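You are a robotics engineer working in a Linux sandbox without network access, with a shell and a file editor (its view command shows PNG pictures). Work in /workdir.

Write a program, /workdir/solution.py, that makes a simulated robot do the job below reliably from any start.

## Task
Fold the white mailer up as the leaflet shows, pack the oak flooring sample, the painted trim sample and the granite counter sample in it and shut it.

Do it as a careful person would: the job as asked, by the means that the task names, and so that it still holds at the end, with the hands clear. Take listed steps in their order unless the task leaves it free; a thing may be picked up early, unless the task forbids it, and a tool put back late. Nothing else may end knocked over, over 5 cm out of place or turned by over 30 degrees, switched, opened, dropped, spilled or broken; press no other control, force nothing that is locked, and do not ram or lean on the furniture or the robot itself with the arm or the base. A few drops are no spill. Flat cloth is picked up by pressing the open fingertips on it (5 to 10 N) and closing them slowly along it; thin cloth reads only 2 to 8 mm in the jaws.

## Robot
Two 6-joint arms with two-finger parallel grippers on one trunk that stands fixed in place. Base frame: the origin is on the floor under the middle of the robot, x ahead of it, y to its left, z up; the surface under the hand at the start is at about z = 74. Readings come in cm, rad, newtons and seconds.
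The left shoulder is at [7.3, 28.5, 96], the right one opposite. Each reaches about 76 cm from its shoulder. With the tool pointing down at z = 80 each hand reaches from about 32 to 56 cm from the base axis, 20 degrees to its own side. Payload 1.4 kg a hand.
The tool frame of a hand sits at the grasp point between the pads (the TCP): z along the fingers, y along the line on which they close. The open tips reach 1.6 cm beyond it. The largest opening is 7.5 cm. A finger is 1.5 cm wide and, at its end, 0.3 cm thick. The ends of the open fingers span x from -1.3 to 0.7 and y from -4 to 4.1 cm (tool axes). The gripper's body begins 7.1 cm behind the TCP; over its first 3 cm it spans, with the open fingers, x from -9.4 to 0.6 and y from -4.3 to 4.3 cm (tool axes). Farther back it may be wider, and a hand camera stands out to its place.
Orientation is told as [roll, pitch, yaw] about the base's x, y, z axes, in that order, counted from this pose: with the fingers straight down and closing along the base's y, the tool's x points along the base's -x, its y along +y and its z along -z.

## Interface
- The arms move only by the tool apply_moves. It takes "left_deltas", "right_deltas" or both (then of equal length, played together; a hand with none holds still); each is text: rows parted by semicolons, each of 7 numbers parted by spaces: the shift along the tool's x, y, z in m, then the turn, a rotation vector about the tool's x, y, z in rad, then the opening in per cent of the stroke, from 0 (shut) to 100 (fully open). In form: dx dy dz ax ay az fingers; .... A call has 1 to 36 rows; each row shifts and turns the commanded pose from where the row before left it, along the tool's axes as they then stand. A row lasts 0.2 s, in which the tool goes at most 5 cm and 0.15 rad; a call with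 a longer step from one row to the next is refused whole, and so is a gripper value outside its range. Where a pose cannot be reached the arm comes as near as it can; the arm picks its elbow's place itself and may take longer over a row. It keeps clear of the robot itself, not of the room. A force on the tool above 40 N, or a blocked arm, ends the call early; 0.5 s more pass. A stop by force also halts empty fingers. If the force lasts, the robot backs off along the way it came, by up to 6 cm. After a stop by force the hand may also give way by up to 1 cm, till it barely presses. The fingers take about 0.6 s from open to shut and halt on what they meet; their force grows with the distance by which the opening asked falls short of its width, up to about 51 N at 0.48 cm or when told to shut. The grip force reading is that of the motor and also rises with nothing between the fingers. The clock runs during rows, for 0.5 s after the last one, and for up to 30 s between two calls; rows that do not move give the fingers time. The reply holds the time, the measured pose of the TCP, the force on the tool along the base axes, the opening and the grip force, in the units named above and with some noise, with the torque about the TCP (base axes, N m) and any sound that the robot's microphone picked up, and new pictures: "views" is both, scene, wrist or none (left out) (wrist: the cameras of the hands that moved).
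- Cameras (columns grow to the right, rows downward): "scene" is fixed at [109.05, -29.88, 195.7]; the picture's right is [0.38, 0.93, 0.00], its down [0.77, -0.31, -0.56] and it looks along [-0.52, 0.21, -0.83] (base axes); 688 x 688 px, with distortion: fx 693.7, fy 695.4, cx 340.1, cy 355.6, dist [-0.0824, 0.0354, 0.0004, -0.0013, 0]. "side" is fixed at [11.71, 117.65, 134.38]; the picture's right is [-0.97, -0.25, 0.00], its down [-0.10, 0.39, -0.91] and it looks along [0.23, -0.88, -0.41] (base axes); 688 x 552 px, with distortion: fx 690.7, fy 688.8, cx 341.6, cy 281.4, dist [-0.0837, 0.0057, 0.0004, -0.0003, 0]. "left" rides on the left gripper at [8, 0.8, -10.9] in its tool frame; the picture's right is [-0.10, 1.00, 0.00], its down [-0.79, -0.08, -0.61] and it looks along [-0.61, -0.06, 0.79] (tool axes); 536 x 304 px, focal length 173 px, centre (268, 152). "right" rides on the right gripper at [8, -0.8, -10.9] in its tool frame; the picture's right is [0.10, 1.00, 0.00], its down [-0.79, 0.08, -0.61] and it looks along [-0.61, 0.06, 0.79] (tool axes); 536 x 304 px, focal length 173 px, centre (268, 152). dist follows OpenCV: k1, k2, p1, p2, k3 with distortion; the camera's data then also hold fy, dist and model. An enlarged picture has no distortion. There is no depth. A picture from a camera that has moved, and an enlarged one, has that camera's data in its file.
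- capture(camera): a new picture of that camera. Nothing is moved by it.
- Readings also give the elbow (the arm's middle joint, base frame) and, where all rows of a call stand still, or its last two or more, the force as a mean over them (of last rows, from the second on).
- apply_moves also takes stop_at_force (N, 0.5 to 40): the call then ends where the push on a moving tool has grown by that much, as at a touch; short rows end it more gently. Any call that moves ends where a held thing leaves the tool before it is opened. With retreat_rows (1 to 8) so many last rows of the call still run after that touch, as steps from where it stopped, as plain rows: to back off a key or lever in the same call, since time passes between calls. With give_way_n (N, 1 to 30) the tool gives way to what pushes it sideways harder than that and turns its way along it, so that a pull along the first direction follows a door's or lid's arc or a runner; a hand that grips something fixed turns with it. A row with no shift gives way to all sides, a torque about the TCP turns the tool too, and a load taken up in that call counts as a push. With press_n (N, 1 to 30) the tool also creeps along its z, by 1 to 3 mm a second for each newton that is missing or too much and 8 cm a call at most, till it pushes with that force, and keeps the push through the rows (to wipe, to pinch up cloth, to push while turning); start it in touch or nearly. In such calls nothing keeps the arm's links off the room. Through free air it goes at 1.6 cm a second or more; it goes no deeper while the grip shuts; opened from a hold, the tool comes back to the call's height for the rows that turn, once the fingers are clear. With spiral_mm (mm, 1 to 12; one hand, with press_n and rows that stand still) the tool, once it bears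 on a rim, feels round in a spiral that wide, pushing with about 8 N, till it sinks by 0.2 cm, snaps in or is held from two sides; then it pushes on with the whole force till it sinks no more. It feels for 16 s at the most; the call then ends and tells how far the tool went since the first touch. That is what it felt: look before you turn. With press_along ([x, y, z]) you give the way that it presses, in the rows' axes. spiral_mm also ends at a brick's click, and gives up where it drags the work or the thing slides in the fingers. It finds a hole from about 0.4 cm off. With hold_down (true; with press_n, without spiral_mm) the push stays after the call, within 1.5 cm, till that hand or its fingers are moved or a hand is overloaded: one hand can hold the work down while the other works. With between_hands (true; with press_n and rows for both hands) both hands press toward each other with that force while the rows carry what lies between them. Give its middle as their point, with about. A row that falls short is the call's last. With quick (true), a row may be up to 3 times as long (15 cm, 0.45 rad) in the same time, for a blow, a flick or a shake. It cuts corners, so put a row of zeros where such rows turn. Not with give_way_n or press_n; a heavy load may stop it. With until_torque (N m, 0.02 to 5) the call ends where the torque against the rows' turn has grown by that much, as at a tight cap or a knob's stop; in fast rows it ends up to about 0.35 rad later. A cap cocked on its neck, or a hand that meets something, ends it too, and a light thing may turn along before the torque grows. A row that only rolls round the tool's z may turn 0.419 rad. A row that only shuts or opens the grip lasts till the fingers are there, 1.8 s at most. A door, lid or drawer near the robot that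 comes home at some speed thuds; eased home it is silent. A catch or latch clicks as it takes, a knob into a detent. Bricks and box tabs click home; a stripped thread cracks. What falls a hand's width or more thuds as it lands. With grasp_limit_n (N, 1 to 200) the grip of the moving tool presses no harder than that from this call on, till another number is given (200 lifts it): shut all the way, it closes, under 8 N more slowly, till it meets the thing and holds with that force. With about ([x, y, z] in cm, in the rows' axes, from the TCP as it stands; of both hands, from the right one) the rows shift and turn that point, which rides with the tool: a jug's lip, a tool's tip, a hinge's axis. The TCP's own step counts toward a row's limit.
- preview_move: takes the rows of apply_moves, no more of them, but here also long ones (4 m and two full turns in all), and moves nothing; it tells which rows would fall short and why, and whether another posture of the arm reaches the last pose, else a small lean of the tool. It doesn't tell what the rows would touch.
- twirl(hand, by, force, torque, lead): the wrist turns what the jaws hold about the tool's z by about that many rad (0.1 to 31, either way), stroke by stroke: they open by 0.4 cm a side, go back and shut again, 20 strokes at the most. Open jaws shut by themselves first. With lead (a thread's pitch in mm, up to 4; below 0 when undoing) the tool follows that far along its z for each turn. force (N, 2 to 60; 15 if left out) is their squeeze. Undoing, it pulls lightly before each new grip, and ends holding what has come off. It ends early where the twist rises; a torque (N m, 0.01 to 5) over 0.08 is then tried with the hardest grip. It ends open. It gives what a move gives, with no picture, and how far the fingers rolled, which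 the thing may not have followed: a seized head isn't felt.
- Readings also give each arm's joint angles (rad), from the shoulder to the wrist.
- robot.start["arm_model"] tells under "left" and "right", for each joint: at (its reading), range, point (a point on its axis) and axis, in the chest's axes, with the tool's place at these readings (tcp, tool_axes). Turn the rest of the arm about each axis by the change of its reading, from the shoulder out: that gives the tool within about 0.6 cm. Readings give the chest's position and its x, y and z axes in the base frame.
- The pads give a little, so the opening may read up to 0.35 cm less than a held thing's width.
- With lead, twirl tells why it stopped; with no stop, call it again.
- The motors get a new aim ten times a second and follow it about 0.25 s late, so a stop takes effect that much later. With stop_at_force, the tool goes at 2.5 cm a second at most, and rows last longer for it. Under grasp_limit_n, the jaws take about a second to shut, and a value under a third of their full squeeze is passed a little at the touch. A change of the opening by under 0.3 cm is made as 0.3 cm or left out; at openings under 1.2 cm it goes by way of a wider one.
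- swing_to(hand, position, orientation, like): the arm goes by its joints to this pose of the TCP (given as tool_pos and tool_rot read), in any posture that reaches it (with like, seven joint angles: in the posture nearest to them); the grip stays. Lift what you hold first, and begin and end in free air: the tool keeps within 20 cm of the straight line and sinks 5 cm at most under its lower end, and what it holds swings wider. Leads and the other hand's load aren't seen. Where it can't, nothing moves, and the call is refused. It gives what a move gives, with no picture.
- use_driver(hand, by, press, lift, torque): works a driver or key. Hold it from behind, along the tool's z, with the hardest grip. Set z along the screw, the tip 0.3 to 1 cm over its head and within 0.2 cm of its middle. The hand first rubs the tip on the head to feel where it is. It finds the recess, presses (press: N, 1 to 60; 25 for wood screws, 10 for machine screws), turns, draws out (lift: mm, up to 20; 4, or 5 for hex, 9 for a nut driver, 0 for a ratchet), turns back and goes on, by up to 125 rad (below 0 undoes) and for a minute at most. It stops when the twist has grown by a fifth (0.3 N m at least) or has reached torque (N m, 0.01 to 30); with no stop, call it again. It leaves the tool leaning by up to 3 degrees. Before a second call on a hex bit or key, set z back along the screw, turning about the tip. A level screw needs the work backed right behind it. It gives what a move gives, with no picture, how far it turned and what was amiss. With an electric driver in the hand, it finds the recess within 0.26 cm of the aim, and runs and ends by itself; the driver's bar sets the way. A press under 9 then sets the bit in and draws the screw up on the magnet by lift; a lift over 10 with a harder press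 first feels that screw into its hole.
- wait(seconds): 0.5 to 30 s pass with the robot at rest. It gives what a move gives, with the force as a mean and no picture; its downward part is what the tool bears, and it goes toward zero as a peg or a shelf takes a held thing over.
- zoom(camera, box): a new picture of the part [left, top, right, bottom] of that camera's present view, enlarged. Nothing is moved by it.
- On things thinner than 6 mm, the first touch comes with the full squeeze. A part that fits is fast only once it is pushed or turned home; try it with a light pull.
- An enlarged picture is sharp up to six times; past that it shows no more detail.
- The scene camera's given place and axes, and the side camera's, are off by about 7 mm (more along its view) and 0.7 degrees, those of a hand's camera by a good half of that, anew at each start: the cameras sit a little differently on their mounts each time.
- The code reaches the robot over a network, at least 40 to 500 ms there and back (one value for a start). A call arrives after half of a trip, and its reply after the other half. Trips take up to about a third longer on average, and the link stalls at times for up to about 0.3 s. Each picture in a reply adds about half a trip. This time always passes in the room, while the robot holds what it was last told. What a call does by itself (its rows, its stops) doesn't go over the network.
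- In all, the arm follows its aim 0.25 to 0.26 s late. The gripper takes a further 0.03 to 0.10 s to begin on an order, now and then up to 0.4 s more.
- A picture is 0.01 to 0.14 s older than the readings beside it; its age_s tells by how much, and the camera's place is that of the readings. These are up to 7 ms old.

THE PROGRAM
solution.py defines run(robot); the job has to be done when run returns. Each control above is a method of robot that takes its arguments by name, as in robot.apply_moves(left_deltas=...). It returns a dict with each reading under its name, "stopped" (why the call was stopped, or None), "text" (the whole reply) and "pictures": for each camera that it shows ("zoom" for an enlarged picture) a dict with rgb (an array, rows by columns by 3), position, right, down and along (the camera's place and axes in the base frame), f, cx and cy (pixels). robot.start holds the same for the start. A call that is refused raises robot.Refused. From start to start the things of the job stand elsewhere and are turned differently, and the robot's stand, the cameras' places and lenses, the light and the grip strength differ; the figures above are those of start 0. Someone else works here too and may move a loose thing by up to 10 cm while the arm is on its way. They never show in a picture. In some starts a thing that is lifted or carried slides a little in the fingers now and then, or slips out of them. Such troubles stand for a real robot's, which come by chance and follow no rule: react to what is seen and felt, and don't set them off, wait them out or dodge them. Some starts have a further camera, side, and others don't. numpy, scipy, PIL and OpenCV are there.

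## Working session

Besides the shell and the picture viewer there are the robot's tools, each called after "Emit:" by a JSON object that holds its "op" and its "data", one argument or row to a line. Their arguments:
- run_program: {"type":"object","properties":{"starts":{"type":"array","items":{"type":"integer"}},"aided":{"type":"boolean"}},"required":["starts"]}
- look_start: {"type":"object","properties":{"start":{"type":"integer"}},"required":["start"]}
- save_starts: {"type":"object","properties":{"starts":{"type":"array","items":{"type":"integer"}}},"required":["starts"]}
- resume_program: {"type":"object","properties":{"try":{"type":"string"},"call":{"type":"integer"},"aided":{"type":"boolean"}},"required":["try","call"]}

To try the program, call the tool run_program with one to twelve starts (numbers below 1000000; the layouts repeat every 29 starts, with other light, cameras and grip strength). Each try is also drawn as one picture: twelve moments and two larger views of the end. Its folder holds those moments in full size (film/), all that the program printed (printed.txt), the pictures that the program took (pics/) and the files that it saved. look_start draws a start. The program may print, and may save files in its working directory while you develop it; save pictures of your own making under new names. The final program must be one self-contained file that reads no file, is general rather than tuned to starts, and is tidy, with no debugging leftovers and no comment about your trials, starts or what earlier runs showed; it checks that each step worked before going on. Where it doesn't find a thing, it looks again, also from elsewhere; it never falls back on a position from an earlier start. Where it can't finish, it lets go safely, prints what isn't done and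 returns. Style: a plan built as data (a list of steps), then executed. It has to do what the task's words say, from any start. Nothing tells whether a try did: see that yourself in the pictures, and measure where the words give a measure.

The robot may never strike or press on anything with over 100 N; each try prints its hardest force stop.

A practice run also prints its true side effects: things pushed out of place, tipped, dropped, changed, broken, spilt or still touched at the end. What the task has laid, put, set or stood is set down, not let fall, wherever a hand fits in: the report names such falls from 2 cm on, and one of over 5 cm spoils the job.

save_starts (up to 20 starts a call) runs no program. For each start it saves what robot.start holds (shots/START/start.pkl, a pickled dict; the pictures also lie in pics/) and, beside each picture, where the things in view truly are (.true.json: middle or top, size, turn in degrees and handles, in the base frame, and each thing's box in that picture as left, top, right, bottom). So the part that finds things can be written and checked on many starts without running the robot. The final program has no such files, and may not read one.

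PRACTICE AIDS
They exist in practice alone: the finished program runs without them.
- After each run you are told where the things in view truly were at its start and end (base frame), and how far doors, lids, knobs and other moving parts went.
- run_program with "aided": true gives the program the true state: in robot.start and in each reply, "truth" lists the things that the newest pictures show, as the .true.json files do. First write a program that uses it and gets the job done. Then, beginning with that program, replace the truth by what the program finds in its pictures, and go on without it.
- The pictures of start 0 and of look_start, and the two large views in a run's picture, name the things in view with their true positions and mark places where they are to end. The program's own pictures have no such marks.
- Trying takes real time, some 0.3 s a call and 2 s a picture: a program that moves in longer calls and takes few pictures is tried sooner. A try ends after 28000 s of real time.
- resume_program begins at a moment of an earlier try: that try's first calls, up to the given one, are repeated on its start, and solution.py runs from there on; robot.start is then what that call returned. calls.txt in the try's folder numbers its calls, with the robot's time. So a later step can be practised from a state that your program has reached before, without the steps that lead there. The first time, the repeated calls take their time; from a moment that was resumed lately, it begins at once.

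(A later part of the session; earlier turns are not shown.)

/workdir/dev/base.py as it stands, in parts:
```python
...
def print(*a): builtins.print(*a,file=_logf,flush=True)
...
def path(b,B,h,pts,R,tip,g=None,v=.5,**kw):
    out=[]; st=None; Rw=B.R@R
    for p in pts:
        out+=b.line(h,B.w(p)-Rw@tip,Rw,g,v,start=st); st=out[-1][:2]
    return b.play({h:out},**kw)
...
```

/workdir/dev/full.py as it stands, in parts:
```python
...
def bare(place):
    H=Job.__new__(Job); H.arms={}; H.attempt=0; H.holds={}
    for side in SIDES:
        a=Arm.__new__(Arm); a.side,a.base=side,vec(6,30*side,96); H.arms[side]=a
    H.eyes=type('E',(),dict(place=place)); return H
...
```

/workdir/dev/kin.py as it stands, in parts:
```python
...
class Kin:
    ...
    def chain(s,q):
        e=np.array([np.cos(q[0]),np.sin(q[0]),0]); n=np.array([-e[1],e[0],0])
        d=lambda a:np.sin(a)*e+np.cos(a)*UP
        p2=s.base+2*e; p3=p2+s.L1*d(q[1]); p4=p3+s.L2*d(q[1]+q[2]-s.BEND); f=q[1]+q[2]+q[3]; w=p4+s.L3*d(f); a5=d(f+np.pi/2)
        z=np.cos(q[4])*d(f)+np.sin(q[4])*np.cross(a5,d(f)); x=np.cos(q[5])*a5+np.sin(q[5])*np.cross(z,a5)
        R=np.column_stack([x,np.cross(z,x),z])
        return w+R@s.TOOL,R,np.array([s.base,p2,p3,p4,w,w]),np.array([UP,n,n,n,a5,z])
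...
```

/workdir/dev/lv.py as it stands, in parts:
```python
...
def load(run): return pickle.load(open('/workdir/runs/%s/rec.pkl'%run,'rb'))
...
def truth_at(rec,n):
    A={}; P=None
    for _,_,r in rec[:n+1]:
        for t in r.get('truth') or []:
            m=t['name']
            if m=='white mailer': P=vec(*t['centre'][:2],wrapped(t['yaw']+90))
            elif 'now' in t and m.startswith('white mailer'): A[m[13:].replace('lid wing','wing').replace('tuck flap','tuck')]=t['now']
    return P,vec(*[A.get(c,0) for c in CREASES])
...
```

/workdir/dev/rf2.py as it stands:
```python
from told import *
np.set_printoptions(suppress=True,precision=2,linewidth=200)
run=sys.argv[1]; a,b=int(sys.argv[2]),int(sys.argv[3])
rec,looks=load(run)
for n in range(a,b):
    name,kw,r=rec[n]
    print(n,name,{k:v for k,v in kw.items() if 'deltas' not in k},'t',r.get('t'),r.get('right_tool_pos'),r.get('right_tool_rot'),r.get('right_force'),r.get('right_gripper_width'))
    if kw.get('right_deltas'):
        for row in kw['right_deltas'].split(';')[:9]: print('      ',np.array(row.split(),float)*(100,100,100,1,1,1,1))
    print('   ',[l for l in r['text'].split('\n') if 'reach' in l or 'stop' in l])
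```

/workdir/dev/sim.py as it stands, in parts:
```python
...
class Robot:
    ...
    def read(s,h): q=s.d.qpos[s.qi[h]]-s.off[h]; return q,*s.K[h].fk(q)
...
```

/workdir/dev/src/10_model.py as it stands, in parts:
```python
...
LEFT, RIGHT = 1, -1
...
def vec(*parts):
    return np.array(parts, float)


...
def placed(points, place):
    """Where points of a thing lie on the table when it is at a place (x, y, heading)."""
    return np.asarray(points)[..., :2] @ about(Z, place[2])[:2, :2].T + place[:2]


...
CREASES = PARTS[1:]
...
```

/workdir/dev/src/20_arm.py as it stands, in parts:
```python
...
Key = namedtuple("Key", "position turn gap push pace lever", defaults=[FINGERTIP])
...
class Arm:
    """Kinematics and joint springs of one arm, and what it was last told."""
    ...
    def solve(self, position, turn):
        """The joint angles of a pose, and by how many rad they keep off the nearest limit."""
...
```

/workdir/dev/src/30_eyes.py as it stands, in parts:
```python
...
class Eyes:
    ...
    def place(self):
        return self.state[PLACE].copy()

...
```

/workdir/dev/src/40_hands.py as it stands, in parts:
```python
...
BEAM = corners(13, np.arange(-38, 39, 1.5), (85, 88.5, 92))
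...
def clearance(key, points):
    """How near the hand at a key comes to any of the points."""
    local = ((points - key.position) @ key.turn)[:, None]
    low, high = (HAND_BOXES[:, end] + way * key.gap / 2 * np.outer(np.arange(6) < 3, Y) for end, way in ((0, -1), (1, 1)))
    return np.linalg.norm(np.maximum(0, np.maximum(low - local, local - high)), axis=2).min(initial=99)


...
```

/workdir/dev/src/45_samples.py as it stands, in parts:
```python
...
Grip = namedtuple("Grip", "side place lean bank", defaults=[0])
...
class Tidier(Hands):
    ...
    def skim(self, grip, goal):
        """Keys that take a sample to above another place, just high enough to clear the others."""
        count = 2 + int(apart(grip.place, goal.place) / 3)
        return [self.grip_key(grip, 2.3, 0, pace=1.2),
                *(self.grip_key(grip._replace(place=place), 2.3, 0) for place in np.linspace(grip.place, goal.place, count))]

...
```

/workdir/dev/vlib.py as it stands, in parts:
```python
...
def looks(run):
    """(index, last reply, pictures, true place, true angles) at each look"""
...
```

View /workdir/pics/m.png

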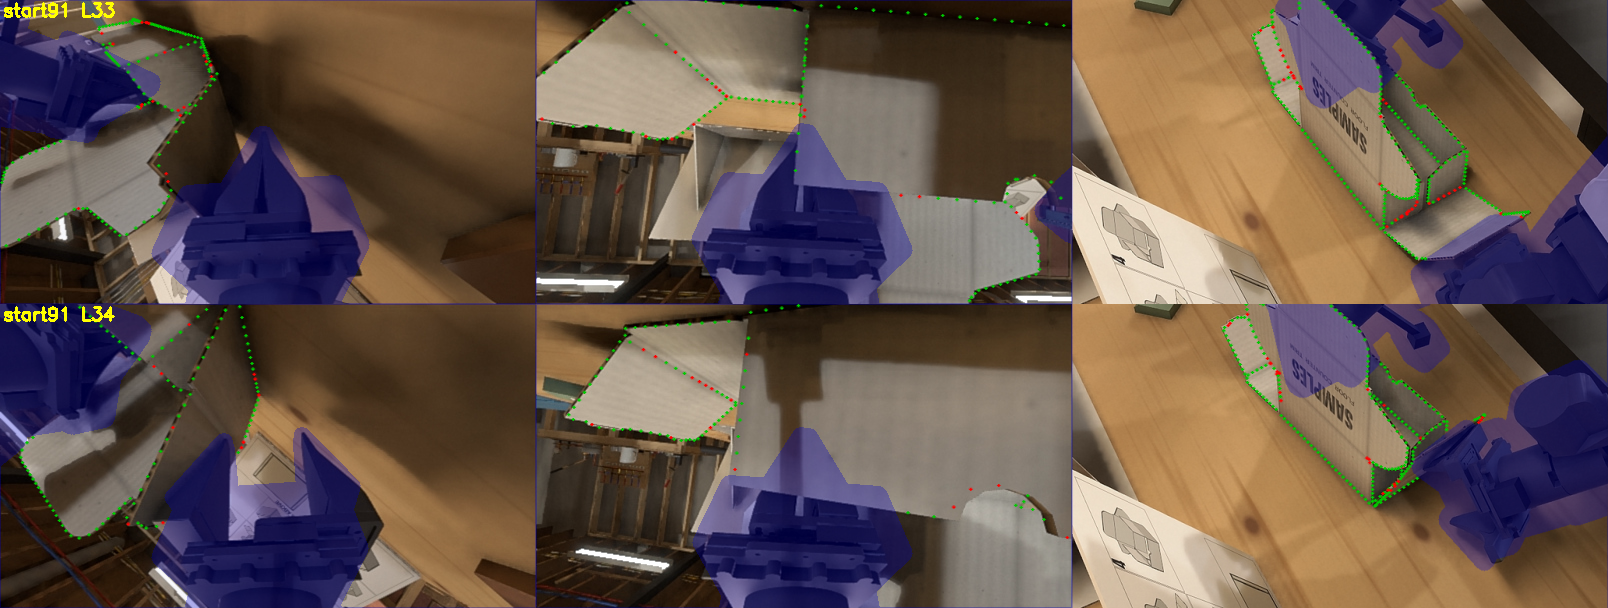

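```bash
cd /workdir/dev; cat > ir.py <<'EOF'
"""ir.py PREFIXES: inner rise (true and seen) before the push-up of each side, and what came of it"""
from lv import *
import glob,re,os
for pre in sys.argv[1:]:
  for d in sorted(glob.glob('/workdir/runs/%s_start*'%pre)):
    run=os.path.basename(d)
    try: rec,looks=load(run)
    except Exception as e: continue
    log=open(d+'/log.txt').read().split('\n')
    side=None; out=[]
    for l in log:
        m=re.match(r'== roll the (left|right) side over and lock it call',l)
        if m: side=m[1]; seen=0; continue
        if l.startswith('=='): side=None
        m=re.match(r'\s+L(\d+) c(\d+) t\d+ (\S+)',l)
        if side and m and (m[3].startswith('raise_side') or m[3]=='lock_side') and seen<3:
            seen+=1
            P,A=truth_at(rec,int(m[2])); a=dict(zip(CREASES,A)); L=looks[int(m[1])]; s=dict(zip(CREASES,L['state'][3:]))
            out.append('%s o%3.0f t%3.0f i%3.0f'%(side[0] if seen==1 else ' ',a[side+' outer wall'],a[side+' wall top'],a[side+' inner wall'])+(' (seen %3.0f)'%(s[side+' wall top']+s[side+' inner wall']) if seen==1 else ''))
    print(run[:3],run[9:].rjust(3),' |'.join(out))
EOF
python3 ir.py 039 040 043 045
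```

```text
039   1 l o 24 t 14 i 24 (seen  38) |  o 90 t 22 i 33 |  o 90 t 49 i 75 |r o 25 t 10 i 39 (seen  51) |  o 84 t 16 i 58 |  o 90 t 22 i111
039  12 
039  15 l o 23 t 25 i  9 (seen  28) |  o 90 t 39 i 13 |  o 90 t 96 i 20 |r o 25 t 15 i 30 (seen  47) |  o 88 t 22 i 40 |  o 90 t 35 i 95
039  16 l o 23 t 13 i 21 (seen  31) |  o 90 t 22 i 34 |  o 90 t 67 i 53 |r o 24 t 12 i 32 (seen  46) |  o 90 t 17 i 42 |  o 90 t 29 i 96
039  18 l o 23 t 13 i 23 (seen  33) |  o 90 t 21 i 34 |  o 90 t 37 i 88 |r o 24 t 14 i 29 (seen  45) |  o 88 t 21 i 39 |  o 90 t 34 i 92
039   2 l o 25 t 12 i 23 (seen  34) |  o 90 t 22 i 36 |  o 90 t 29 i104
039  20 
039  21 l o 23 t 25 i  8 (seen  28) |  o 90 t 43 i 14 |  o 90 t 99 i 21 |r o 24 t 29 i 21 (seen  50) |  o 84 t 40 i 29 |  o 90 t 86 i 42
039  23 l o 22 t 26 i  8 (seen  29) |  o 90 t 44 i 14 |  o 90 t 99 i 20 |r o 22 t 24 i 20 (seen  48) |  o 90 t 33 i 25 |  o 90 t 82 i 42
039   5 l o 22 t 26 i  8 (seen  32) |  o 90 t 41 i 12 |  o 90 t 99 i 20 |r o 25 t 14 i 31 (seen  48) |  o 86 t 21 i 45 |  o 90 t 34 i 93
039   8 
039   9 l o 24 t 12 i 26 (seen  36) |  o 90 t 20 i 39 |  o 90 t 28 i102 |r o 23 t 22 i 21 (seen  47) |  o 90 t 32 i 28 |  o 90 t 80 i 47
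040  11 l o 23 t 17 i 16 (seen  31) |  o 90 t 32 i 27 |  o 90 t 92 i 34 |r o 24 t 10 i 36 (seen  48) |  o 90 t 14 i 48 |  o 90 t 22 i110
040  12 l o 22 t 12 i 29 (seen  42) |  o 90 t 18 i 40 |  o 90 t 30 i 97 |r o 23 t 24 i 20 (seen  43) |  o 90 t 34 i 26 |  o 90 t 82 i 42
040  13 l o 24 t 24 i  9 (seen  31) |  o 90 t 40 i 15 |  o 90 t 99 i 21 |r o 24 t 10 i 34 (seen  47) |  o 88 t 15 i 46 |  o 90 t 25 i102
040  17 l o 23 t 14 i 21 (seen  32) |  o 90 t 24 i 34 |  o 90 t 71 i 52 |r o 23 t 10 i 35 (seen  47) |  o 89 t 16 i 49 |  o 90 t 25 i106
040   2 l o 24 t 25 i  9 (seen  33) |  o 87 t 43 i 17 |  o 90 t 61 i 68 |r o 25 t 21 i 25 (seen  46) |  o 87 t 30 i 33 |  o 90 t 71 i 55
040  20 
040  22 l o 23 t 12 i 24 (seen  33) |  o 90 t 21 i 38 |  o 90 t 34 i 91 |r o 24 t 12 i 32 (seen  48) |  o 88 t 18 i 44 |  o 89 t 29 i101
040  26 l o 24 t 12 i 21 (seen  33) |  o 90 t 22 i 35 |  o 90 t 68 i 54 |r o 24 t 10 i 34 (seen  48) |  o 90 t 15 i 45 |  o 90 t 26 i102
040   4 l o 23 t  9 i 29 (seen  36) |  o 90 t 16 i 42 |  o 89 t 22 i109 |r o 25 t 27 i 16 (seen  42) |  o 86 t 41 i 22 |  o 90 t 91 i 33
040   6 l o 22 t 12 i 25 (seen  33) |  o 90 t 20 i 37 |  o 90 t 31 i 96 |r o 25 t 13 i 31 (seen  45) |  o 89 t 20 i 41 |  o 90 t 33 i 94
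040   7 l o 22 t 12 i 22 (seen  33) |  o 90 t 22 i 37 |  o 90 t 34 i 95 |r o 24 t 12 i 32 (seen  47) |  o 86 t 18 i 44 |  o 90 t 30 i 97
040   8 l o 23 t 23 i 10 (seen  30) |  o 90 t 37 i 17 |  o 90 t 98 i 25 |r o 26 t 14 i 35 (seen  51) |  o 87 t 20 i 48 |  o 90 t 33 i 94
043  12 l o 23 t 12 i 23 (seen  32) |  o 90 t 22 i 36 |  o 90 t 38 i 87 |r o 23 t 24 i 22 (seen  47) |  o 86 t 35 i 29 |  o 90 t 76 i 46
043  19 
043  20 l o 22 t 11 i 26 (seen  39) |  o 90 t 20 i 39 |  o 90 t 30 i 95 |r o 23 t 12 i 32 (seen  47) |  o 90 t 18 i 44 |  o 90 t 29 i105
043  22 l o 23 t 12 i 22 (seen  28) |  o 90 t 22 i 36 |  o 90 t 38 i 86 |r o 24 t 26 i 19 (seen  45) |  o 87 t 38 i 25 |  o 88 t 88 i 38
043  24 l o 22 t 26 i  8 (seen  34) |  o 90 t 42 i 12 |  o 90 t 99 i 24 |r o 25 t  9 i 34 (seen  46) |  o 87 t 14 i 47 |  o 90 t 23 i108
043  27 l o 22 t 13 i 24 (seen  37) |  o 90 t 21 i 34 |  o 90 t 36 i 89 |r o 23 t 25 i 21 (seen  45) |  o 87 t 40 i 31 |  o 90 t 88 i 44
043  29 l o 24 t 14 i 19 (seen  32) |  o 89 t 26 i 32 |  o 90 t 33 i 99 |r o 26 t 14 i 29 (seen  44) |  o 88 t 22 i 40 |  o 90 t 35 i 92
043  30 l o 22 t 11 i 27 (seen  40) |  o 90 t 18 i 40 |  o 90 t 26 i102 |r o 25 t 16 i 32 (seen  49) |  o 83 t 25 i 46 |  o 90 t 38 i 89
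043  32 l o 23 t 13 i 24 (seen  38) |  o 90 t 22 i 36 |  o 90 t 36 i 90 |r o 24 t 12 i 35 (seen  51) |  o 85 t 18 i 50 |  o 90 t 29 i 97
043  34 l o 21 t 25 i  9 (seen  30) |  o 89 t 42 i 17 |  o 90 t 67 i 57 |r o 22 t 27 i 34 (seen  62) |  o 76 t 40 i 49 |  o 90 t 62 i 70
043  39 l o 24 t 12 i 27 (seen  40) |  o 90 t 19 i 39 |  o 90 t 31 i 96 |r o 24 t 12 i 32 (seen  48) |  o 87 t 18 i 46 |  o 89 t 28 i 99
043  57 l o 22 t 22 i 12 (seen  32) |  o 90 t 36 i 19 |  o 90 t 96 i 27 |r o 24 t 14 i 33 (seen  49) |  o 90 t 19 i 42 |  o 90 t 33 i 95
045 100 l o 23 t 12 i 25 (seen  34) |  o 90 t 20 i 38 |  o 90 t 32 i 97 |r o 23 t 14 i 33 (seen  50) |  o 83 t 23 i 49 |  o 90 t 32 i 96
045 101 l o 23 t 12 i 22 (seen  33) |  o 90 t 24 i 36 |  o 90 t 72 i 53 |r o 24 t 18 i 25 (seen  43) |  o 90 t 26 i 34 |  o 90 t 66 i 58
045 102 l o 22 t 15 i 19 (seen  28) |  o 90 t 26 i 31 |  o 90 t 78 i 45 |r o 22 t 12 i 36 (seen  48) |  o 90 t 17 i 47 |  o 90 t 28 i100
045 103 l o 23 t 12 i 25 (seen  37) |  o 90 t 20 i 38 |  o 90 t 32 i 92 |r o 23 t 24 i 20 (seen  44) |  o 89 t 34 i 27 |  o 90 t 80 i 43
045 104 l o 23 t 12 i 19 (seen  34) |  o 90 t 24 i 34 |  o 90 t 77 i 46 |r o 25 t 11 i 34 (seen  49) |  o 90 t 16 i 46 |  o 90 t 27 i100
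045 105 l o 21 t 25 i  9 (seen  33) |  o 90 t 43 i 14 |  o 90 t 99 i 23 |r o 23 t 25 i 18 (seen  45) |  o 90 t 36 i 23 |  o 90 t 84 i 37
045 106 
045 107 l o 22 t 22 i  9 (seen  27) |  o 90 t 40 i 16 |  o 90 t 98 i 21 |r o 22 t 24 i 20 (seen  47) |  o 90 t 37 i 28 |  o 90 t 86 i 42
045 108 l o 21 t 23 i  8 (seen  28) |  o 90 t 42 i 15 |  o 90 t 99 i 24
045  87 l o 23 t 12 i 26 (seen  38) |  o 90 t 20 i 39 |  o 90 t 30 i 98 |r o 24 t 13 i 28 (seen  46) |  o 89 t 20 i 38 |  o 90 t 33 i 95
045  89 l o 23 t 15 i 22 (seen  36) |  o 90 t 26 i 34 |  o 90 t 72 i 55 |r o 24 t 13 i 30 (seen  47) |  o 89 t 19 i 40 |  o 90 t 33 i 93
045  91 l o 24 t 11 i 18 (seen  31) |  o 65 t  8 i -6
```

```bash
cd /workdir/dev; cat src/45_samples.py; grep -n "" ../runs/045_start87/log.txt | sed -n '/pack the granite/,$p' | cut -c1-260 | head -24
```

```text
# ---------------------------------------------------------------- room to work in, and the samples

Grip = namedtuple("Grip", "side place lean bank", defaults=[0])
Grip.__doc__ = """A hand across a sample; the place is that of a mailer whose floor the sample would lie on, lengthwise.

The hand leans along the sample, and banks away from the lid.
"""
PACKING_LEANS, ALL_LEANS = (25, 32, 40), (12, 0, 25, 32, 40, -8, -16, -25)
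# The fingers' turns for hooking a sample, by lean and roll, and how much worse than the others each one bites.
HOOKS = [(tool(0, lean) @ about(Z, roll), drawback) for lean, roll, drawback in (
    (20, 0, 0), (32, 0, 0), (40, 0, 0), (47, 0, 0), (-10, 60, 0), (-30, 60, 0), (50, 30, 1), (52, 70, 3.5))]


def rim_points(name, place):
    """Points round a sample at a place."""
    outline = placed(sample_outline(name), place)
    return np.vstack(np.linspace(outline, np.roll(outline, 1, 0), 5, endpoint=False))


def cells_at(cells, points):
    rows, columns = (np.clip(np.round((points[..., n] - GRID[0, 0, n]) / CELL), 0, cells.shape[n] - 1).astype(int) for n in (0, 1))
    return cells[rows, columns]


def room_in(cells):
    """For each cell, the distance to the nearest one that is not free; below 0 within those."""
    inside, outside = (cv2.distanceTransform(np.uint8(part), cv2.DIST_L2, 5) for part in (cells, ~cells))
    return CELL * (inside - outside)


def way(start, end, count):
    """Places from one to another that keep a blank's far end back as long as they can."""
    places, shares = np.linspace(start, end, count), np.linspace(0, 1, count)
    places[:, 0] = start[0] + (end[0] - start[0]) * (shares ** 2 if end[0] > start[0] else 1 - (1 - shares) ** 2)
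    return places


def strokes(name):
    """Straight pushes on a sample's sides, in its own frame: the fingertip's two ends, and the sample's places cm by cm."""
    for turn, (depth, span) in zip((0, 90, 180, 270), [SAMPLES[name][:2], SAMPLES[name][1::-1]] * 2):
        for offset, veer, _ in corners(np.linspace(2 - span / 2, span / 2 - 2, 3), (-25, 0, 25), 0):
            point, start = placed([(-depth / 2, offset), (-depth / 2 - 1.6, offset)], (0, 0, turn))
            step, places = placed(X, (0, 0, turn + veer)), [np.zeros(3)]
            while len(places) < 8 and abs(places[-1][2] - veer) < 35:
                lever = vec(*(point - places[-1][:2]), 0)
                spin = cross(lever, (*step, 0)) / (np.hypot(depth, span) ** 2 / 13 + lever @ lever)
                point = point + step
                places.append(places[-1] + (*step, 0) - cross(spin, lever) + np.degrees(spin))
                if len(places) > 3:
                    yield (start, start + len(places) * step), np.array(places)


class Tidier(Hands):
    """Chooses where to work, and handles the samples."""

    def __init__(self, robot):
        super().__init__(robot)
        self.table = self.work = self.bench = None
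        self.way_back, self.over_box = [], False

    def choose_places(self):
        """Finds the things, and a place for the folding where both arms reach well and the blank lies on bare table."""
        def cost(place):
            return (np.maximum(0, 1 - cells_at(room, placed(rim, place))).sum() / 2
                    + abs(place[0] - 36.5) + abs(place[1]) / 2 + abs(place[2]) / 2)

        self.locate(*SAMPLES)
        self.table = self.eyes.free_table()
        room, rim = room_in(self.table), MARK_POINT[MARK_POINT[:, 0] > -7]
        self.work = min(corners(np.arange(34.5, 41.1, 0.5), np.arange(-14, 15), (-8, -4, 0, 4, 8)), key=cost)
        require(cells_at(room, placed(rim, self.work)).min() > -4, "the table has no room for the blank where both arms reach")
        self.bench = vec(max(38, self.work[0] + 1), self.work[1] / 2, 0)

    def needed_room(self):
        """The cells that the blank passes over, and those beside it that the hands need."""
        beside = vec((-13, 27), (11, 27), (11, -27), (-13, -27))
        return (footprint([placed(panel.outline, place) for panel in PANELS.values()
                           for place in (*way(self.eyes.place, self.work, 6), self.bench)], 1.5)
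                | footprint([placed(beside, place) for place in (self.work, self.bench)])
                | (np.abs(GRID[..., 1] - self.bench[1]) < 20))

    def side_of(self, place):
        return LEFT if place[1] > self.bench[1] else RIGHT

    def bare_table(self, name):
        """The cells that are free for a sample."""
        return self.table & ~footprint([self.eyes.outline(other) for other in self.eyes.samples if other != name], 1)

    def grip_key(self, grip, height, gap=FULL_GAP, **more):
        at = (grip.bank / 10, 0, 0.25 + 0.55 * abs(sin(grip.lean)) + 2.7 * sin(grip.bank) + height)
        return self.key(grip.side, at, about(Y, -grip.bank) @ tool(-90, grip.lean), gap, place=grip.place, **more)

    def ease_at(self, name, side, key):
        """The room that a hand has at a key by a sample, with the mailer and the other samples round it."""
        others = [np.c_[rim_points(other, place), np.full(20, TABLE + THICKNESS)]
                  for other, place in self.eyes.samples.items() if other != name]
        rims = self.eyes.rims()
        return min(self.ease(side, key, key._replace(position=key.position + 6 * Z)),
                   clearance(key, rims[rims[:, 2] > TABLE + 1.2]) - 1.5, *(clearance(key, points) - 0.4 for points in others))

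    def best_grip(self, name, place, leans):
        """The easiest grip on a sample at a place, with the first of the leans that leaves room enough; or None."""
        side = self.side_of(place)
        grips = [Grip(side, vec(*place[:2], wrapped(place[2] + turn - 90 * side) + 90 * side), lean)
                 for lean in leans for turn in (90, -90)]
        eases = [min(1, self.ease_at(name, side, self.grip_key(grip, 0))) for grip in grips]
        return grips[np.argmax(eases)] if max(eases) > 0 else None

    def parking(self, name, grip, keep_out):
        """The grip with which to put a sample down, near by, where it is out of the way and easy to pack."""
        arm, room = self.arms[grip.side], room_in(self.bare_table(name) & ~keep_out)
        places = corners(np.arange(28, 58, 1.5), grip.side * np.arange(22, 58, 1.5), np.arange(-30, 151, 30) * grip.side)
        rooms = np.array([cells_at(room, placed(rim_points(name, (0, 0, 90)), place)).min() for place in places])
        costs = (np.linalg.norm(places[:, :2] - grip.place[:2], axis=1) + np.abs(places[:, 2] - grip.place[2]) / 20
                 + 12 * np.maximum(0, 2.5 - rooms) + np.maximum(0, np.linalg.norm(places[:, :2] - arm.base[:2], axis=1) - 44))
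        for place in places[np.argsort(costs)[:300]]:
            goal = grip._replace(place=place)
            if self.ease_at(name, goal.side, self.grip_key(goal, 0)) > 0.3 and self.best_grip(name, place + (0, 0, 90), PACKING_LEANS[:1]):
                return goal
        raise Trouble("there is no room for the " + name)

    def find_sample(self, name, around=13):
        """Looks for a sample where it should be, or else all over the table; tells whether the first look found it."""
        self.eyes.look(name, around)
        found = self.eyes.find_again(name, around)
        if not found:
            self.locate(name)
        return found

    def travel_over_table(self, side, key):
        """Takes one hand to a key beside the mailer, round its standing parts."""
        if self.eyes.rims()[:, 2].max() > TABLE + 9:
            self.rest(10)
        self.travel({side: key}, 7)

    def approach(self, name, side, key):
        """Brings a hand to a key over a sample; tells whether that still lies where it was seen."""
        before = self.eyes.samples[name]
        self.travel_over_table(side, key)
        if not self.find_sample(name):
            self.travel_over_table(side, key)
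        return np.linalg.norm((self.eyes.samples[name] - before) * (1, 1, 0.125)) < 2.5

    def hover(self, name, *choices):
        """Brings a hand over a sample, with one of the first choice of leans that allows a grip; gives the grip or None."""
        def choose():
            return next(filter(None, (self.best_grip(name, self.eyes.samples[name], leans) for leans in choices)), None)

        for _ in range(4):
            grip, before = choose(), self.eyes.samples[name]
            if grip is None:
                return None
            if self.approach(name, grip.side, self.grip_key(grip, 6)):
                return grip._replace(place=grip.place + self.eyes.samples[name] - before)
        raise Trouble("the %s does not stay where it is seen" % name)

    def grasp(self, name, grip):
        self.move(grip.side, self.grip_key(grip, 3), self.grip_key(grip, 0, pace=1.2), *[self.grip_key(grip, 0, 0)] * 3, grasp_limit_n=60)
        self.check_load(name, grip.side)
        self.way_back = [(grip.side, self.arms[grip.side].key)]

    def check_load(self, name, side):
        require(abs(self.arms[side].gap - SAMPLES[name].width) < 0.7, "the %s is not in the jaws" % name)

    def convey(self, name, side, *keys):
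        self.move(side, *keys, carrying=True)
        self.check_load(name, side)
        self.way_back += [(side, key) for key in keys]

    def skim(self, grip, goal):
        """Keys that take a sample to above another place, just high enough to clear the others."""
        count = 2 + int(apart(grip.place, goal.place) / 3)
        return [self.grip_key(grip, 2.3, 0, pace=1.2),
                *(self.grip_key(grip._replace(place=place), 2.3, 0) for place in np.linspace(grip.place, goal.place, count))]

    def set_down(self, name, grip, height, gap):
        """Lowers the sample till it bears on what is at that height, and opens the jaws."""
        low = self.grip_key(grip, height, 0, pace=0.6)
        self.convey(name, grip.side, self.grip_key(grip, height + 1, 0, pace=1.8))
        for force in (3, 6):
            self.convey(name, grip.side, low, low._replace(push=-force * Z))
            rest = (self.arms[grip.side].pose()[0] - low.position)[2]
            if rest < 0.5:
                break
        require(height + rest < 4.8, "the %s does not go down" % name)
        self.way_back = []
        self.move(grip.side, *[self.grip_key(grip, height + max(0, rest), gap)] * 4)

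    def put_back(self):
        """Takes a sample that is still in the jaws back to where it came from."""
        keys, self.way_back = self.way_back, []
        if keys and self.arms[keys[0][0]].gap > 4:
            self.move(keys[0][0], *(key._replace(pace=1.5) for _, key in keys[::-1]))
            self.over_box = False

    def hook_key(self, side, point, hook, height=0, **more):
        """The key with the fingertips at a point of the table, leaning on the line from the shoulder."""
        heading = np.degrees(np.arctan2(*(point - self.arms[side].base[:2])[::-1]))
        return self.key(side, (0, 0, 0.4 + height), hook, place=(*point, heading), **more)

    def best_stroke(self, name, side):
        """The push within reach that takes a sample over bare table farthest toward where it is easily gripped."""
        def cost(start, path):
            places = [vec(*placed(on, place), place[2] + on[2]) for on in path[2:]]
            room = min(cells_at(rooms, placed(start, place)), *(cells_at(rooms, rim_points(name, on)).min() for on in places))
            away = places[-1][:2] - self.arms[side].base[:2]
            askew = abs(placed(Y, (0, 0, places[-1][2])) @ unit(away))
            return abs(np.linalg.norm(away) - 42) + 2 * askew + 2 * max(0, 0.5 - room)

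        place = self.eyes.samples[name]
        rooms = room_in(self.bare_table(name) & ~footprint([placed(panel.outline, self.eyes.place) for panel in PANELS.values()]))
        pushes = [(cost(ends[0], path), ends, path[-1]) for ends, path in strokes(name)]
        choices = [(price + drawback, ends, hook, goal) for price, ends, goal in pushes for hook, drawback in HOOKS]
        for _, ends, hook, goal in sorted(choices, key=lambda choice: choice[0])[:len(choices) // 2]:
            keys = [self.hook_key(side, end, hook) for end in placed(ends, place)]
            if self.ease(side, *keys) > -0.4 and min(self.ease_at(name, side, key) for key in keys) > -0.4:
                return ends, hook, goal
        raise Trouble("the %s is out of reach" % name)

    def nudge(self, name):
        """Hooks the shut fingers behind a sample that no grip reaches, and pushes it some way along the table."""
        def key(point, height=0, **more):
            return self.hook_key(side, point, hook, height, **more)

        def drawn_back(point):
            high = key(point, 2, gap=FULL_GAP)
            return high._replace(position=high.position - 8 * high.turn[:, 2])

        side = self.side_of(self.eyes.samples[name])
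        ends, hook, goal = self.best_stroke(name, side)
        if self.approach(name, side, drawn_back(placed(ends[0], self.eyes.samples[name]))):
            place = self.eyes.samples[name]
            start, end = placed(ends, place)
            self.move(side, key(start, 3.5), key(start, pace=0.9),
                      *(key(point, push=-2.5 * Z, pace=0.9) for point in (start, start, start, end, end)),
                      key(end), key(end, 4), drawn_back(end))
            self.eyes.samples[name] = vec(*placed(goal, place), place[2] + goal[2])
            self.find_sample(name)
            require(apart(self.eyes.samples[name], place) > 1.5, "the %s does not follow the fingers" % name)

    def shift(self, name, keep_out):
        """Brings a sample nearer, or parks it outside of some cells."""
        grip = self.hover(name, ALL_LEANS)
        if grip is None:
            return self.nudge(name)
        goal = self.parking(name, grip, keep_out)
        self.grasp(name, grip)
        self.convey(name, grip.side, *self.skim(grip, goal))
        self.set_down(name, goal, 0, FULL_GAP)
        self.move(grip.side, self.grip_key(goal, 6, pace=2))
        self.eyes.samples[name] = goal.place + (0, 0, 90)
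        self.find_sample(name)

    def make_room(self):
        """Parks the samples that lie in the way, the nearest first, and those that would be hard to pack."""
        keep_out = self.needed_room()
        for _ in range(12):
            awkward = [name for name, place in self.eyes.samples.items()
                       if cells_at(keep_out, rim_points(name, place)).any() or not self.best_grip(name, place, PACKING_LEANS)]
            if not awkward:
                return
            self.shift(min(awkward, key=lambda name: self.eyes.samples[name][0]), keep_out)
        raise Trouble("the %s is still in the way" % awkward[0])


83:== pack the granite counter sample call 267 t417
84:  L51 c272 t424 find_sample<approach q0.75 [38.1 -4.  -1.5] d [ 1.3 -0.5 -0.5]
85:     find grani [ 29.5 -44.5 -60. ] d [ 0.7 -0.8 -3. ]
86:     call 274 right hand out of reach, approached as far as the arm can: row 11 (row 11: the arm would meet the robot's body; short by 0.6 cm and 0.087 rad)
87:  TROUBLE the right hand fell short @ pack>lay_in>convey>move>move call 274 | l tip [-12.   36.9  16. ] gap 7.40 F [-0.5  0.1 -0.3] | r tip [-6.2 35.5  2.7] gap 4.98 F [ 1.  -1.  -3.2]
88:  L52 c280 t437 back_off q0.69 [38.2 -4.3 -1.5] d [ 1.4 -0.8 -0.5]
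89:== pack the granite counter sample attempt 1 call 280 t437
90:  L53 c285 t446 find_sample<approach q0.79 [38.1 -4.3 -1.8] d [ 1.3 -0.8 -0.8]
91:     find grani [ 29. -44. -60.] d [ 0.3 -0.4 -3. ]
92:     call 287 right hand out of reach, approached as far as the arm can: row 9 (row 9: the arm would meet the robot's body; short by 0.4 cm and 0.052 rad)
93:  TROUBLE the right hand fell short @ pack>lay_in>convey>move>move call 287 | l tip [-12.1  36.6  15.8] gap 7.40 F [ 0.5 -0.2  0.8] | r tip [-6.9 36.2  2.8] gap 4.98 F [ 1.1  0.3 -5.8]
94:  L54 c293 t459 back_off q0.75 [38.1 -4.2 -1.4] d [ 1.3 -0.7 -0.4]
95:== pack the granite counter sample attempt 2 call 293 t459
96:  L55 c298 t466 find_sample<approach q0.76 [38.2 -4.1 -1.9] d [ 1.4 -0.6 -0.9]
97:     find grani [ 29.  -44.  -62.5] d [ 0.3 -0.7 -4.5]
98:     call 300 right hand out of reach, approached as far as the arm can: row 10 (row 10: the arm would meet the robot's body; short by 0.6 cm and 0.087 rad)
99:  TROUBLE the right hand fell short @ pack>lay_in>convey>move>move call 300 | l tip [-12.4  36.7  15.8] gap 7.40 F [0.9 0.1 0. ] | r tip [-6.7 35.9  2.7] gap 4.99 F [ 0.6  0.2 -2.6]
100:  L56 c306 t481 back_off q0.74 [38.  -3.6 -1.4] d [ 1.2 -0.1 -0.4]
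101:== pack the granite counter sample attempt 3 call 306 t481
102:  L57 c311 t489 find_sample<approach q0.80 [38.2 -3.9 -1.6] d [ 1.4 -0.4 -0.6]
103:     find grani [ 29.  -44.2 -62.5] d [ 0.6 -0.8 -1.5]
104:     call 313 right hand out of reach, approached as far as the arm can: row 10 (row 10: the arm would meet the robot's body; short by 0.6 cm and 0.087 rad)
105:  TROUBLE the right hand fell short @ pack>lay_in>convey>move>move call 313 | l tip [-12.3  37.   15.9] gap 7.40 F [1. 0. 1.] | r tip [-6.9 36.2  2.7] gap 4.96 F [ 1.7 -0.9 -2.3]
106:  L58 c319 t502 back_off q0.73 [38.2 -4.1 -1.2] d [ 1.4 -0.6 -0.2]
```

```bash
cd /workdir; for d in runs/04[035]_start* runs/039_start*; do n=$(grep "heard" $d/log.txt | grep -o click | wc -l); echo -n "$(basename $d):$n "; done; echo; grep -h "heard" runs/04[035]_start*/log.txt | sed 's/.*heard/heard/' | sort | uniq -c
```

```text
040_start11:4 040_start12:4 040_start13:4 040_start17:4 040_start2:4 040_start20:0 040_start22:4 040_start26:4 040_start4:4 040_start6:4 040_start7:4 040_start8:4 043_start12:4 043_start19:0 043_start20:4 043_start22:4 043_start24:4 043_start27:4 043_start29:4 043_start30:4 043_start32:4 043_start34:4 043_start39:4 043_start57:4 045_start100:4 045_start101:4 045_start102:4 045_start103:4 045_start104:4 045_start105:4 045_start106:0 045_start107:4 045_start108:2 045_start87:4 045_start89:4 045_start91:0 039_start1:4 039_start12:0 039_start15:4 039_start16:4 039_start18:4 039_start2:0 039_start20:0 039_start21:4 039_start23:4 039_start5:4 039_start8:0 039_start9:4 
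     63 heard: click, click
```

```bash
cd /workdir/dev; cat told.py; cat full.py | head -50; python3 rf2.py 045_start87 273 274 | cut -c1-700
```

```text
"""told.py RUNS : clearance of commanded poses to the beam, per call (dead reckoning from the recorded deltas)"""
from lv import *
def told_rows(run):
    rec,looks=load(run); out=[]
    T={s:Arm(s,rec[0][2]).told for s in SIDES}
    for n,(name,kw,r) in enumerate(rec):
        if name!='apply_moves': continue
        for s in SIDES:
            d=kw.get(NAME[s]+'_deltas')
            if not d: continue
            p,R=T[s]; rows=[]
            for row in d.split(';'):
                v=np.array(row.split(),float); p=p+R@v[:3]*100; R=R@rotation(v[3:6]); rows.append(Key(p,R,v[6]*.075,0,0))
            T[s]=(p,R); out.append((n,s,rows,r))
        if r['stopped']:
            for s in SIDES: T[s]=Arm(s,r).reading
        if 'out of reach' in r['text']: break
    return out
if __name__=='__main__':
  for run in sys.argv[1:]:
    run=run.split('/')[-1]; L=[]
    for n,s,rows,r in told_rows(run):
        c=[clearance(k,BEAM) for k in rows]; L.append((round(min(c),1),n,NAME[s][0],int(np.argmin(c))+1,'REF' if 'out of reach' in r['text'] else '', np.round(c,1) if 'out of reach' in r['text'] else ''))
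    print(run,*[tuple(map(str,x)) for x in sorted(L,key=lambda x:x[0])[:4]])
import glob
exec(''.join(open(p).read() for p in sorted(glob.glob('/workdir/dev/src/*.py'))))
np.set_printoptions(suppress=True, precision=1, linewidth=250)
def bare(place):
    H=Job.__new__(Job); H.arms={}; H.attempt=0; H.holds={}
    for side in SIDES:
        a=Arm.__new__(Arm); a.side,a.base=side,vec(6,30*side,96); H.arms[side]=a
    H.eyes=type('E',(),dict(place=place)); return H
def cloud(place,A):
    R,T=panel_frames(place,[A[c] for c in CREASES])
    return np.vstack([np.vstack(np.linspace(P.outline,np.roll(P.outline,1,0),12))@R[i].T+T[i] for i,P in enumerate(PANELS.values())])
273 apply_moves {'grasp_limit_n': 60} t 428.3 [28.25, -43.24, 75.49] [-0.049, -0.414, -1.02] [0.1, 1.2, 3.6] 4.98
       [  0.16  -0.11   1.44   0.01  -0.     0.02 100.  ]
       [  0.25  -0.19   1.51   0.01   0.     0.02 100.  ]
       [  0.42   0.03   0.89  -0.     0.    -0.   100.  ]
       [  0.42   0.03   0.89  -0.     0.    -0.   100.  ]
       [  0.41   0.03   0.89  -0.     0.    -0.   100.  ]
       [-0.   0.   0.  -0.   0.  -0.  66.7]
       [-0.   0.   0.  -0.   0.  -0.  33.3]
       [-0.  0.  0. -0.  0. -0.  0.]
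       [-0.  0.  0. -0.  0. -0.  0.]
    ['stops so far: 1']
```

```bash
cd /workdir/dev; cat > t87.py <<'EOF'
from full import *
H=bare(vec(38.1,-4,-1.5))
grip=Grip(RIGHT,vec(29.5,-44.5,30),25)
for lean in (25,32,40):
  grip=grip._replace(lean=lean)
  beside=grip._replace(place=vec(*placed((-1,20*grip.side),H.eyes.place),H.eyes.place[2]))
  print(lean)
  for k in H.skim(grip,beside):
    q,m=H.arms[RIGHT].solve(k.position,k.turn); pts=H.arms[RIGHT].chain(q)[2]
    print(k.position,'clear %.1f'%clearance(k,BEAM),'margin %.2f'%m,'wrist',pts[4],'pitch',pts[3],np.round(q,2).tolist())
EOF
python3 t87.py; python3 - <<'EOF'
import sys; sys.path.insert(0,'/workdir/dev')
from lv import *
rec,_=load('045_start87'); name,kw,r=rec[274]; print(r['right_tool_pos'],r['right_tool_rot'],r['right_elbow'],r['right_joint angles']); print(r['text'][-600:])
a=Arm(RIGHT,r); print(a.joints, clearance(Key(*a.reading,5,0,0),BEAM), a.chain(a.joints)[2])
EOF
grep -h "would meet\|out of reach" ../runs/0{39,40,43,45}_start*/log.txt | cut -c1-170 | sort | uniq | head -40
```

```text
25
[ 29.8 -45.1  78.2] clear 10.8 margin -0.68 wrist [ 31.3 -47.7  95.2] pitch [ 33.7 -49.3 102. ] [-0.61, 0.52, 2.03, 0.99, -0.18, -2.74]
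[ 29.8 -45.1  78.2] clear 10.8 margin -0.68 wrist [ 31.3 -47.7  95.2] pitch [ 33.7 -49.3 102. ] [-0.61, 0.52, 2.03, 0.99, -0.18, -2.74]
[ 30.7 -42.5  78.2] clear 11.2 margin -0.54 wrist [ 32.  -45.2  95.2] pitch [ 34.3 -46.6 102.1] [-0.53, 0.49, 2.07, 0.95, -0.24, -2.6]
[ 31.5 -40.   78.2] clear 12.3 margin -0.39 wrist [ 32.7 -42.8  95.2] pitch [ 34.8 -43.8 102.2] [-0.45, 0.46, 2.11, 0.9, -0.29, -2.45]
[ 32.4 -37.4  78.2] clear 13.4 margin -0.24 wrist [ 33.3 -40.3  95.2] pitch [ 35.2 -41.  102.3] [-0.36, 0.44, 2.15, 0.84, -0.34, -2.3]
[ 33.2 -34.9  78.2] clear 14.6 margin -0.08 wrist [ 33.9 -37.8  95.2] pitch [ 35.6 -38.3 102.4] [-0.27, 0.42, 2.17, 0.78, -0.38, -2.14]
[ 34.  -32.3  78.2] clear 15.8 margin 0.09 wrist [ 34.6 -35.3  95.2] pitch [ 35.8 -35.5 102.5] [-0.18, 0.4, 2.19, 0.71, -0.41, -1.97]
[ 34.9 -29.8  78.2] clear 17.0 margin 0.26 wrist [ 35.2 -32.8  95.2] pitch [ 35.9 -32.8 102.5] [-0.09, 0.4, 2.2, 0.64, -0.43, -1.8]
[ 35.7 -27.2  78.2] clear 18.2 margin 0.43 wrist [ 35.8 -30.2  95.2] pitch [ 36.  -30.2 102.6] [-0.01, 0.39, 2.2, 0.57, -0.44, -1.63]
[ 36.6 -24.6  78.2] clear 19.2 margin 0.60 wrist [ 36.5 -27.6  95.2] pitch [ 36.1 -27.7 102.6] [0.08, 0.4, 2.19, 0.5, -0.43, -1.46]
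32
[ 29.9 -45.2  78.2] clear 11.8 margin -0.73 wrist [ 32.4 -49.6  94.6] pitch [ 35.4 -51.8 101.1] [-0.64, 0.62, 1.89, 1.14, -0.21, -2.79]
[ 29.9 -45.2  78.2] clear 11.8 margin -0.73 wrist [ 32.4 -49.6  94.6] pitch [ 35.4 -51.8 101.1] [-0.64, 0.62, 1.89, 1.14, -0.21, -2.79]
[ 30.8 -42.7  78.2] clear 11.9 margin -0.61 wrist [ 33.  -47.2  94.6] pitch [ 35.9 -49.1 101.2] [-0.57, 0.59, 1.95, 1.09, -0.28, -2.66]
[ 31.6 -40.2  78.2] clear 12.7 margin -0.47 wrist [ 33.5 -44.8  94.6] pitch [ 36.3 -46.4 101.3] [-0.49, 0.56, 2.0, 1.03, -0.34, -2.53]
[ 32.4 -37.6  78.2] clear 13.8 margin -0.33 wrist [ 34.  -42.4  94.6] pitch [ 36.6 -43.6 101.5] [-0.42, 0.52, 2.05, 0.97, -0.4, -2.39]
[ 33.2 -35.1  78.2] clear 14.9 margin -0.17 wrist [ 34.5 -39.9  94.6] pitch [ 36.8 -40.7 101.6] [-0.34, 0.49, 2.09, 0.89, -0.46, -2.23]
[ 34.1 -32.5  78.2] clear 16.0 margin -0.01 wrist [ 35.  -37.5  94.6] pitch [ 36.8 -37.9 101.8] [-0.25, 0.47, 2.13, 0.8, -0.5, -2.07]
[ 34.9 -29.9  78.2] clear 17.1 margin 0.16 wrist [ 35.5 -35.   94.6] pitch [ 36.7 -35.2 101.9] [-0.17, 0.44, 2.16, 0.71, -0.53, -1.9]
[ 35.7 -27.4  78.2] clear 18.2 margin 0.34 wrist [ 35.9 -32.4  94.6] pitch [ 36.5 -32.5 102. ] [-0.08, 0.43, 2.18, 0.61, -0.55, -1.72]
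[ 36.6 -24.8  78.2] clear 19.1 margin 0.52 wrist [ 36.4 -29.9  94.6] pitch [ 36.3 -29.9 102. ] [0.0, 0.42, 2.19, 0.51, -0.56, -1.53]
40
[ 30.  -45.4  78.1] clear 13.2 margin -0.78 wrist [ 33.7 -51.7  93.7] pitch [ 37.2 -54.5  99.5] [-0.67, 0.75, 1.74, 1.32, -0.24, -2.84]
[ 30.  -45.4  78.1] clear 13.2 margin -0.78 wrist [ 33.7 -51.7  93.7] pitch [ 37.2 -54.5  99.5] [-0.67, 0.75, 1.74, 1.32, -0.24, -2.84]
[ 30.8 -42.9  78.1] clear 12.9 margin -0.68 wrist [ 34.  -49.4  93.7] pitch [ 37.6 -51.9  99.7] [-0.61, 0.71, 1.8, 1.26, -0.32, -2.74]
[ 31.7 -40.3  78.1] clear 13.3 margin -0.56 wrist [ 34.4 -47.1  93.7] pitch [ 37.9 -49.2  99.9] [-0.54, 0.67, 1.87, 1.19, -0.4, -2.62]
[ 32.5 -37.8  78.1] clear 14.3 margin -0.43 wrist [ 34.7 -44.7  93.7] pitch [ 38.1 -46.4 100.1] [-0.47, 0.63, 1.93, 1.12, -0.47, -2.49]
[ 33.3 -35.2  78.1] clear 15.3 margin -0.29 wrist [ 35.1 -42.3  93.7] pitch [ 38.2 -43.6 100.3] [-0.4, 0.6, 1.99, 1.03, -0.54, -2.35]
[ 34.1 -32.7  78.1] clear 16.2 margin -0.13 wrist [ 35.4 -39.8  93.7] pitch [ 38.  -40.7 100.6] [-0.32, 0.56, 2.04, 0.93, -0.6, -2.19]
[ 34.9 -30.1  78.1] clear 17.3 margin 0.04 wrist [ 35.7 -37.4  93.7] pitch [ 37.7 -37.9 100.8] [-0.24, 0.52, 2.09, 0.81, -0.65, -2.02]
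[ 35.7 -27.6  78.1] clear 18.3 margin 0.23 wrist [ 36.  -34.8  93.7] pitch [ 37.3 -35.  101. ] [-0.16, 0.49, 2.14, 0.68, -0.68, -1.83]
[ 36.5 -25.   78.1] clear 19.1 margin 0.42 wrist [ 36.4 -32.3  93.7] pitch [ 36.7 -32.3 101.1] [-0.07, 0.46, 2.18, 0.54, -0.7, -1.63]
[29.69, -38.52, 77.66] [-0.016, -0.393, -0.426] [11.2, -31.79, 122.2] [-0.326, 0.134, 0.0, 2.634, -0.016, 1.625, 0.093]
8.52, 77.66]
right_tool_rot: [-0.016, -0.393, -0.426]
right_force: [1.0, -1.0, -3.2]
right_wrist_torque: [0.08, 0.15, -0.04]
right_gripper_width: 4.98
right_gripper_force: 49.2
right_joint angles: [-0.326, 0.134, 0.0, 2.634, -0.016, 1.625, 0.093]
right_elbow: [11.2, -31.79, 122.2]
right hand out of reach, approached as far as the arm can: row 11 (row 11: the arm would meet the robot's body; short by 0.6 cm and 0.087 rad)
right joints allow a turn about the tool's z of: [2.094, 0.0]
chest position: [0.0, 0.01, 96.0]
chest axes: [[1.0, 0.0, 0.0], [0.0, 1.0, 0.0], [0.0, 0.0, 1.0]]
stops so far: 1
[-0.33  0.14  2.63 -0.02  0.05  0.09] 3.444281309154514 [[  6.   -30.    96.  ]
 [  7.89 -30.64  96.  ]
 [ 11.28 -31.78 122.16]
 [ 25.07 -36.44 101.55]
 [ 27.73 -37.34  94.7 ]
 [ 27.73 -37.34  94.7 ]]
     call 171 left hand out of reach, approached as far as the arm can: row 8 (row 8: the arm would meet the other arm; short by 0.2 cm and 0.07 rad)
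     call 176 left hand out of reach, approached as far as the arm can: row 16 (row 16: the arm would meet the robot's body; short by 0.5 cm and 0.0 rad)
     call 181 left hand out of reach, approached as far as the arm can: row 9 (row 9: the arm would meet the robot's body; short by 0.7 cm and 0.0 rad)
     call 186 left hand out of reach, approached as far as the arm can: row 9 (row 9: the arm would meet the robot's body; short by 0.9 cm and 0.0 rad)
     call 197 right hand out of reach, approached as far as the arm can: row 6 (row 6: the arm would meet the robot's body; short by 0.3 cm and 0.017 rad)
     call 198 right hand out of reach, approached as far as the arm can: row 1 (row 1: the arm would meet the robot's body; short by 0.8 cm and 0.035 rad)
     call 218 right hand out of reach, approached as far as the arm can: row 6 (row 6: the arm would meet the robot's body; short by 2.4 cm and 0.07 rad)
     call 219 right hand out of reach, approached as far as the arm can: row 1 (row 1: the arm would meet the robot's body; short by 3.0 cm and 0.035 rad)
     call 220 right hand out of reach, approached as far as the arm can: row 1 (row 1: the arm would meet the robot's body; short by 0.6 cm and 0.087 rad)
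     call 240 right hand out of reach, approached as far as the arm can: row 6 (row 6: the arm would meet the robot's body; short by 2.0 cm and 0.07 rad)|heard: click, cl
     call 243 right hand out of reach, approached as far as the arm can: row 1 (row 1: the arm would meet the robot's body; short by 2.8 cm and 0.035 rad)
     call 245 right hand out of reach, approached as far as the arm can: row 1 (row 1: the arm would meet the robot's body; short by 0.7 cm and 0.105 rad)
     call 274 right hand out of reach, approached as far as the arm can: row 11 (row 11: the arm would meet the robot's body; short by 0.6 cm and 0.087 rad)
     call 287 right hand out of reach, approached as far as the arm can: row 9 (row 9: the arm would meet the robot's body; short by 0.4 cm and 0.052 rad)
     call 300 right hand out of reach, approached as far as the arm can: row 10 (row 10: the arm would meet the robot's body; short by 0.6 cm and 0.087 rad)
     call 313 right hand out of reach, approached as far as the arm can: row 10 (row 10: the arm would meet the robot's body; short by 0.6 cm and 0.087 rad)
     call 326 right hand out of reach, approached as far as the arm can: row 9 (row 9: the arm would meet the robot's body; short by 0.5 cm and 0.07 rad)
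  TROUBLE the granite counter sample is out of reach @ make_room>shift>drag call 21 | l tip [-3.3 11.7 23.8] gap 7.50 F [-0.7  0.8 -0.8] | r tip [13.6 28.3  6.3] gap 7.47
  TROUBLE the granite counter sample is out of reach @ make_room>shift>drag call 25 | l tip [-3.3 11.7 23.9] gap 7.50 F [-0.3  0.8 -0.2] | r tip [14.1 27.8 15.4] gap 7.47
  TROUBLE the granite counter sample is out of reach @ make_room>shift>drag call 29 | l tip [-3.3 11.7 23.9] gap 7.50 F [ 0.2  1.5 -1.5] | r tip [14.4 27.4 24.5] gap 7.47
  TROUBLE the granite counter sample is out of reach @ make_room>shift>drag call 32 | l tip [-3.3 11.7 23.9] gap 7.50 F [ 0.2  1.5 -1.5] | r tip [14.4 27.4 24.5] gap 7.47
  TROUBLE the granite counter sample is out of reach @ make_room>shift>nudge>best_stroke call 46 | l tip [-31.2  22.6  24.1] gap 7.50 F [0.2 0.3 0.1] | r tip [13.7 23.8  
  TROUBLE the granite counter sample is out of reach @ make_room>shift>nudge>best_stroke call 50 | l tip [-31.2  22.7  24.1] gap 7.50 F [ 0.   0.9 -0.2] | r tip [13.2 26.
  TROUBLE the granite counter sample is out of reach @ make_room>shift>nudge>best_stroke call 54 | l tip [-31.2  22.7  24. ] gap 7.50 F [-0.9 -0.2  0.5] | r tip [12.3 29.
  TROUBLE the granite counter sample is out of reach @ make_room>shift>nudge>best_stroke call 57 | l tip [-31.2  22.7  24. ] gap 7.50 F [-0.9 -0.2  0.5] | r tip [12.3 29.
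  TROUBLE the granite counter sample is out of reach @ make_room>shift>nudge>best_stroke call 60 | l tip [-31.2  22.7  24. ] gap 7.50 F [-0.9 -0.2  0.5] | r tip [12.4 29.
```

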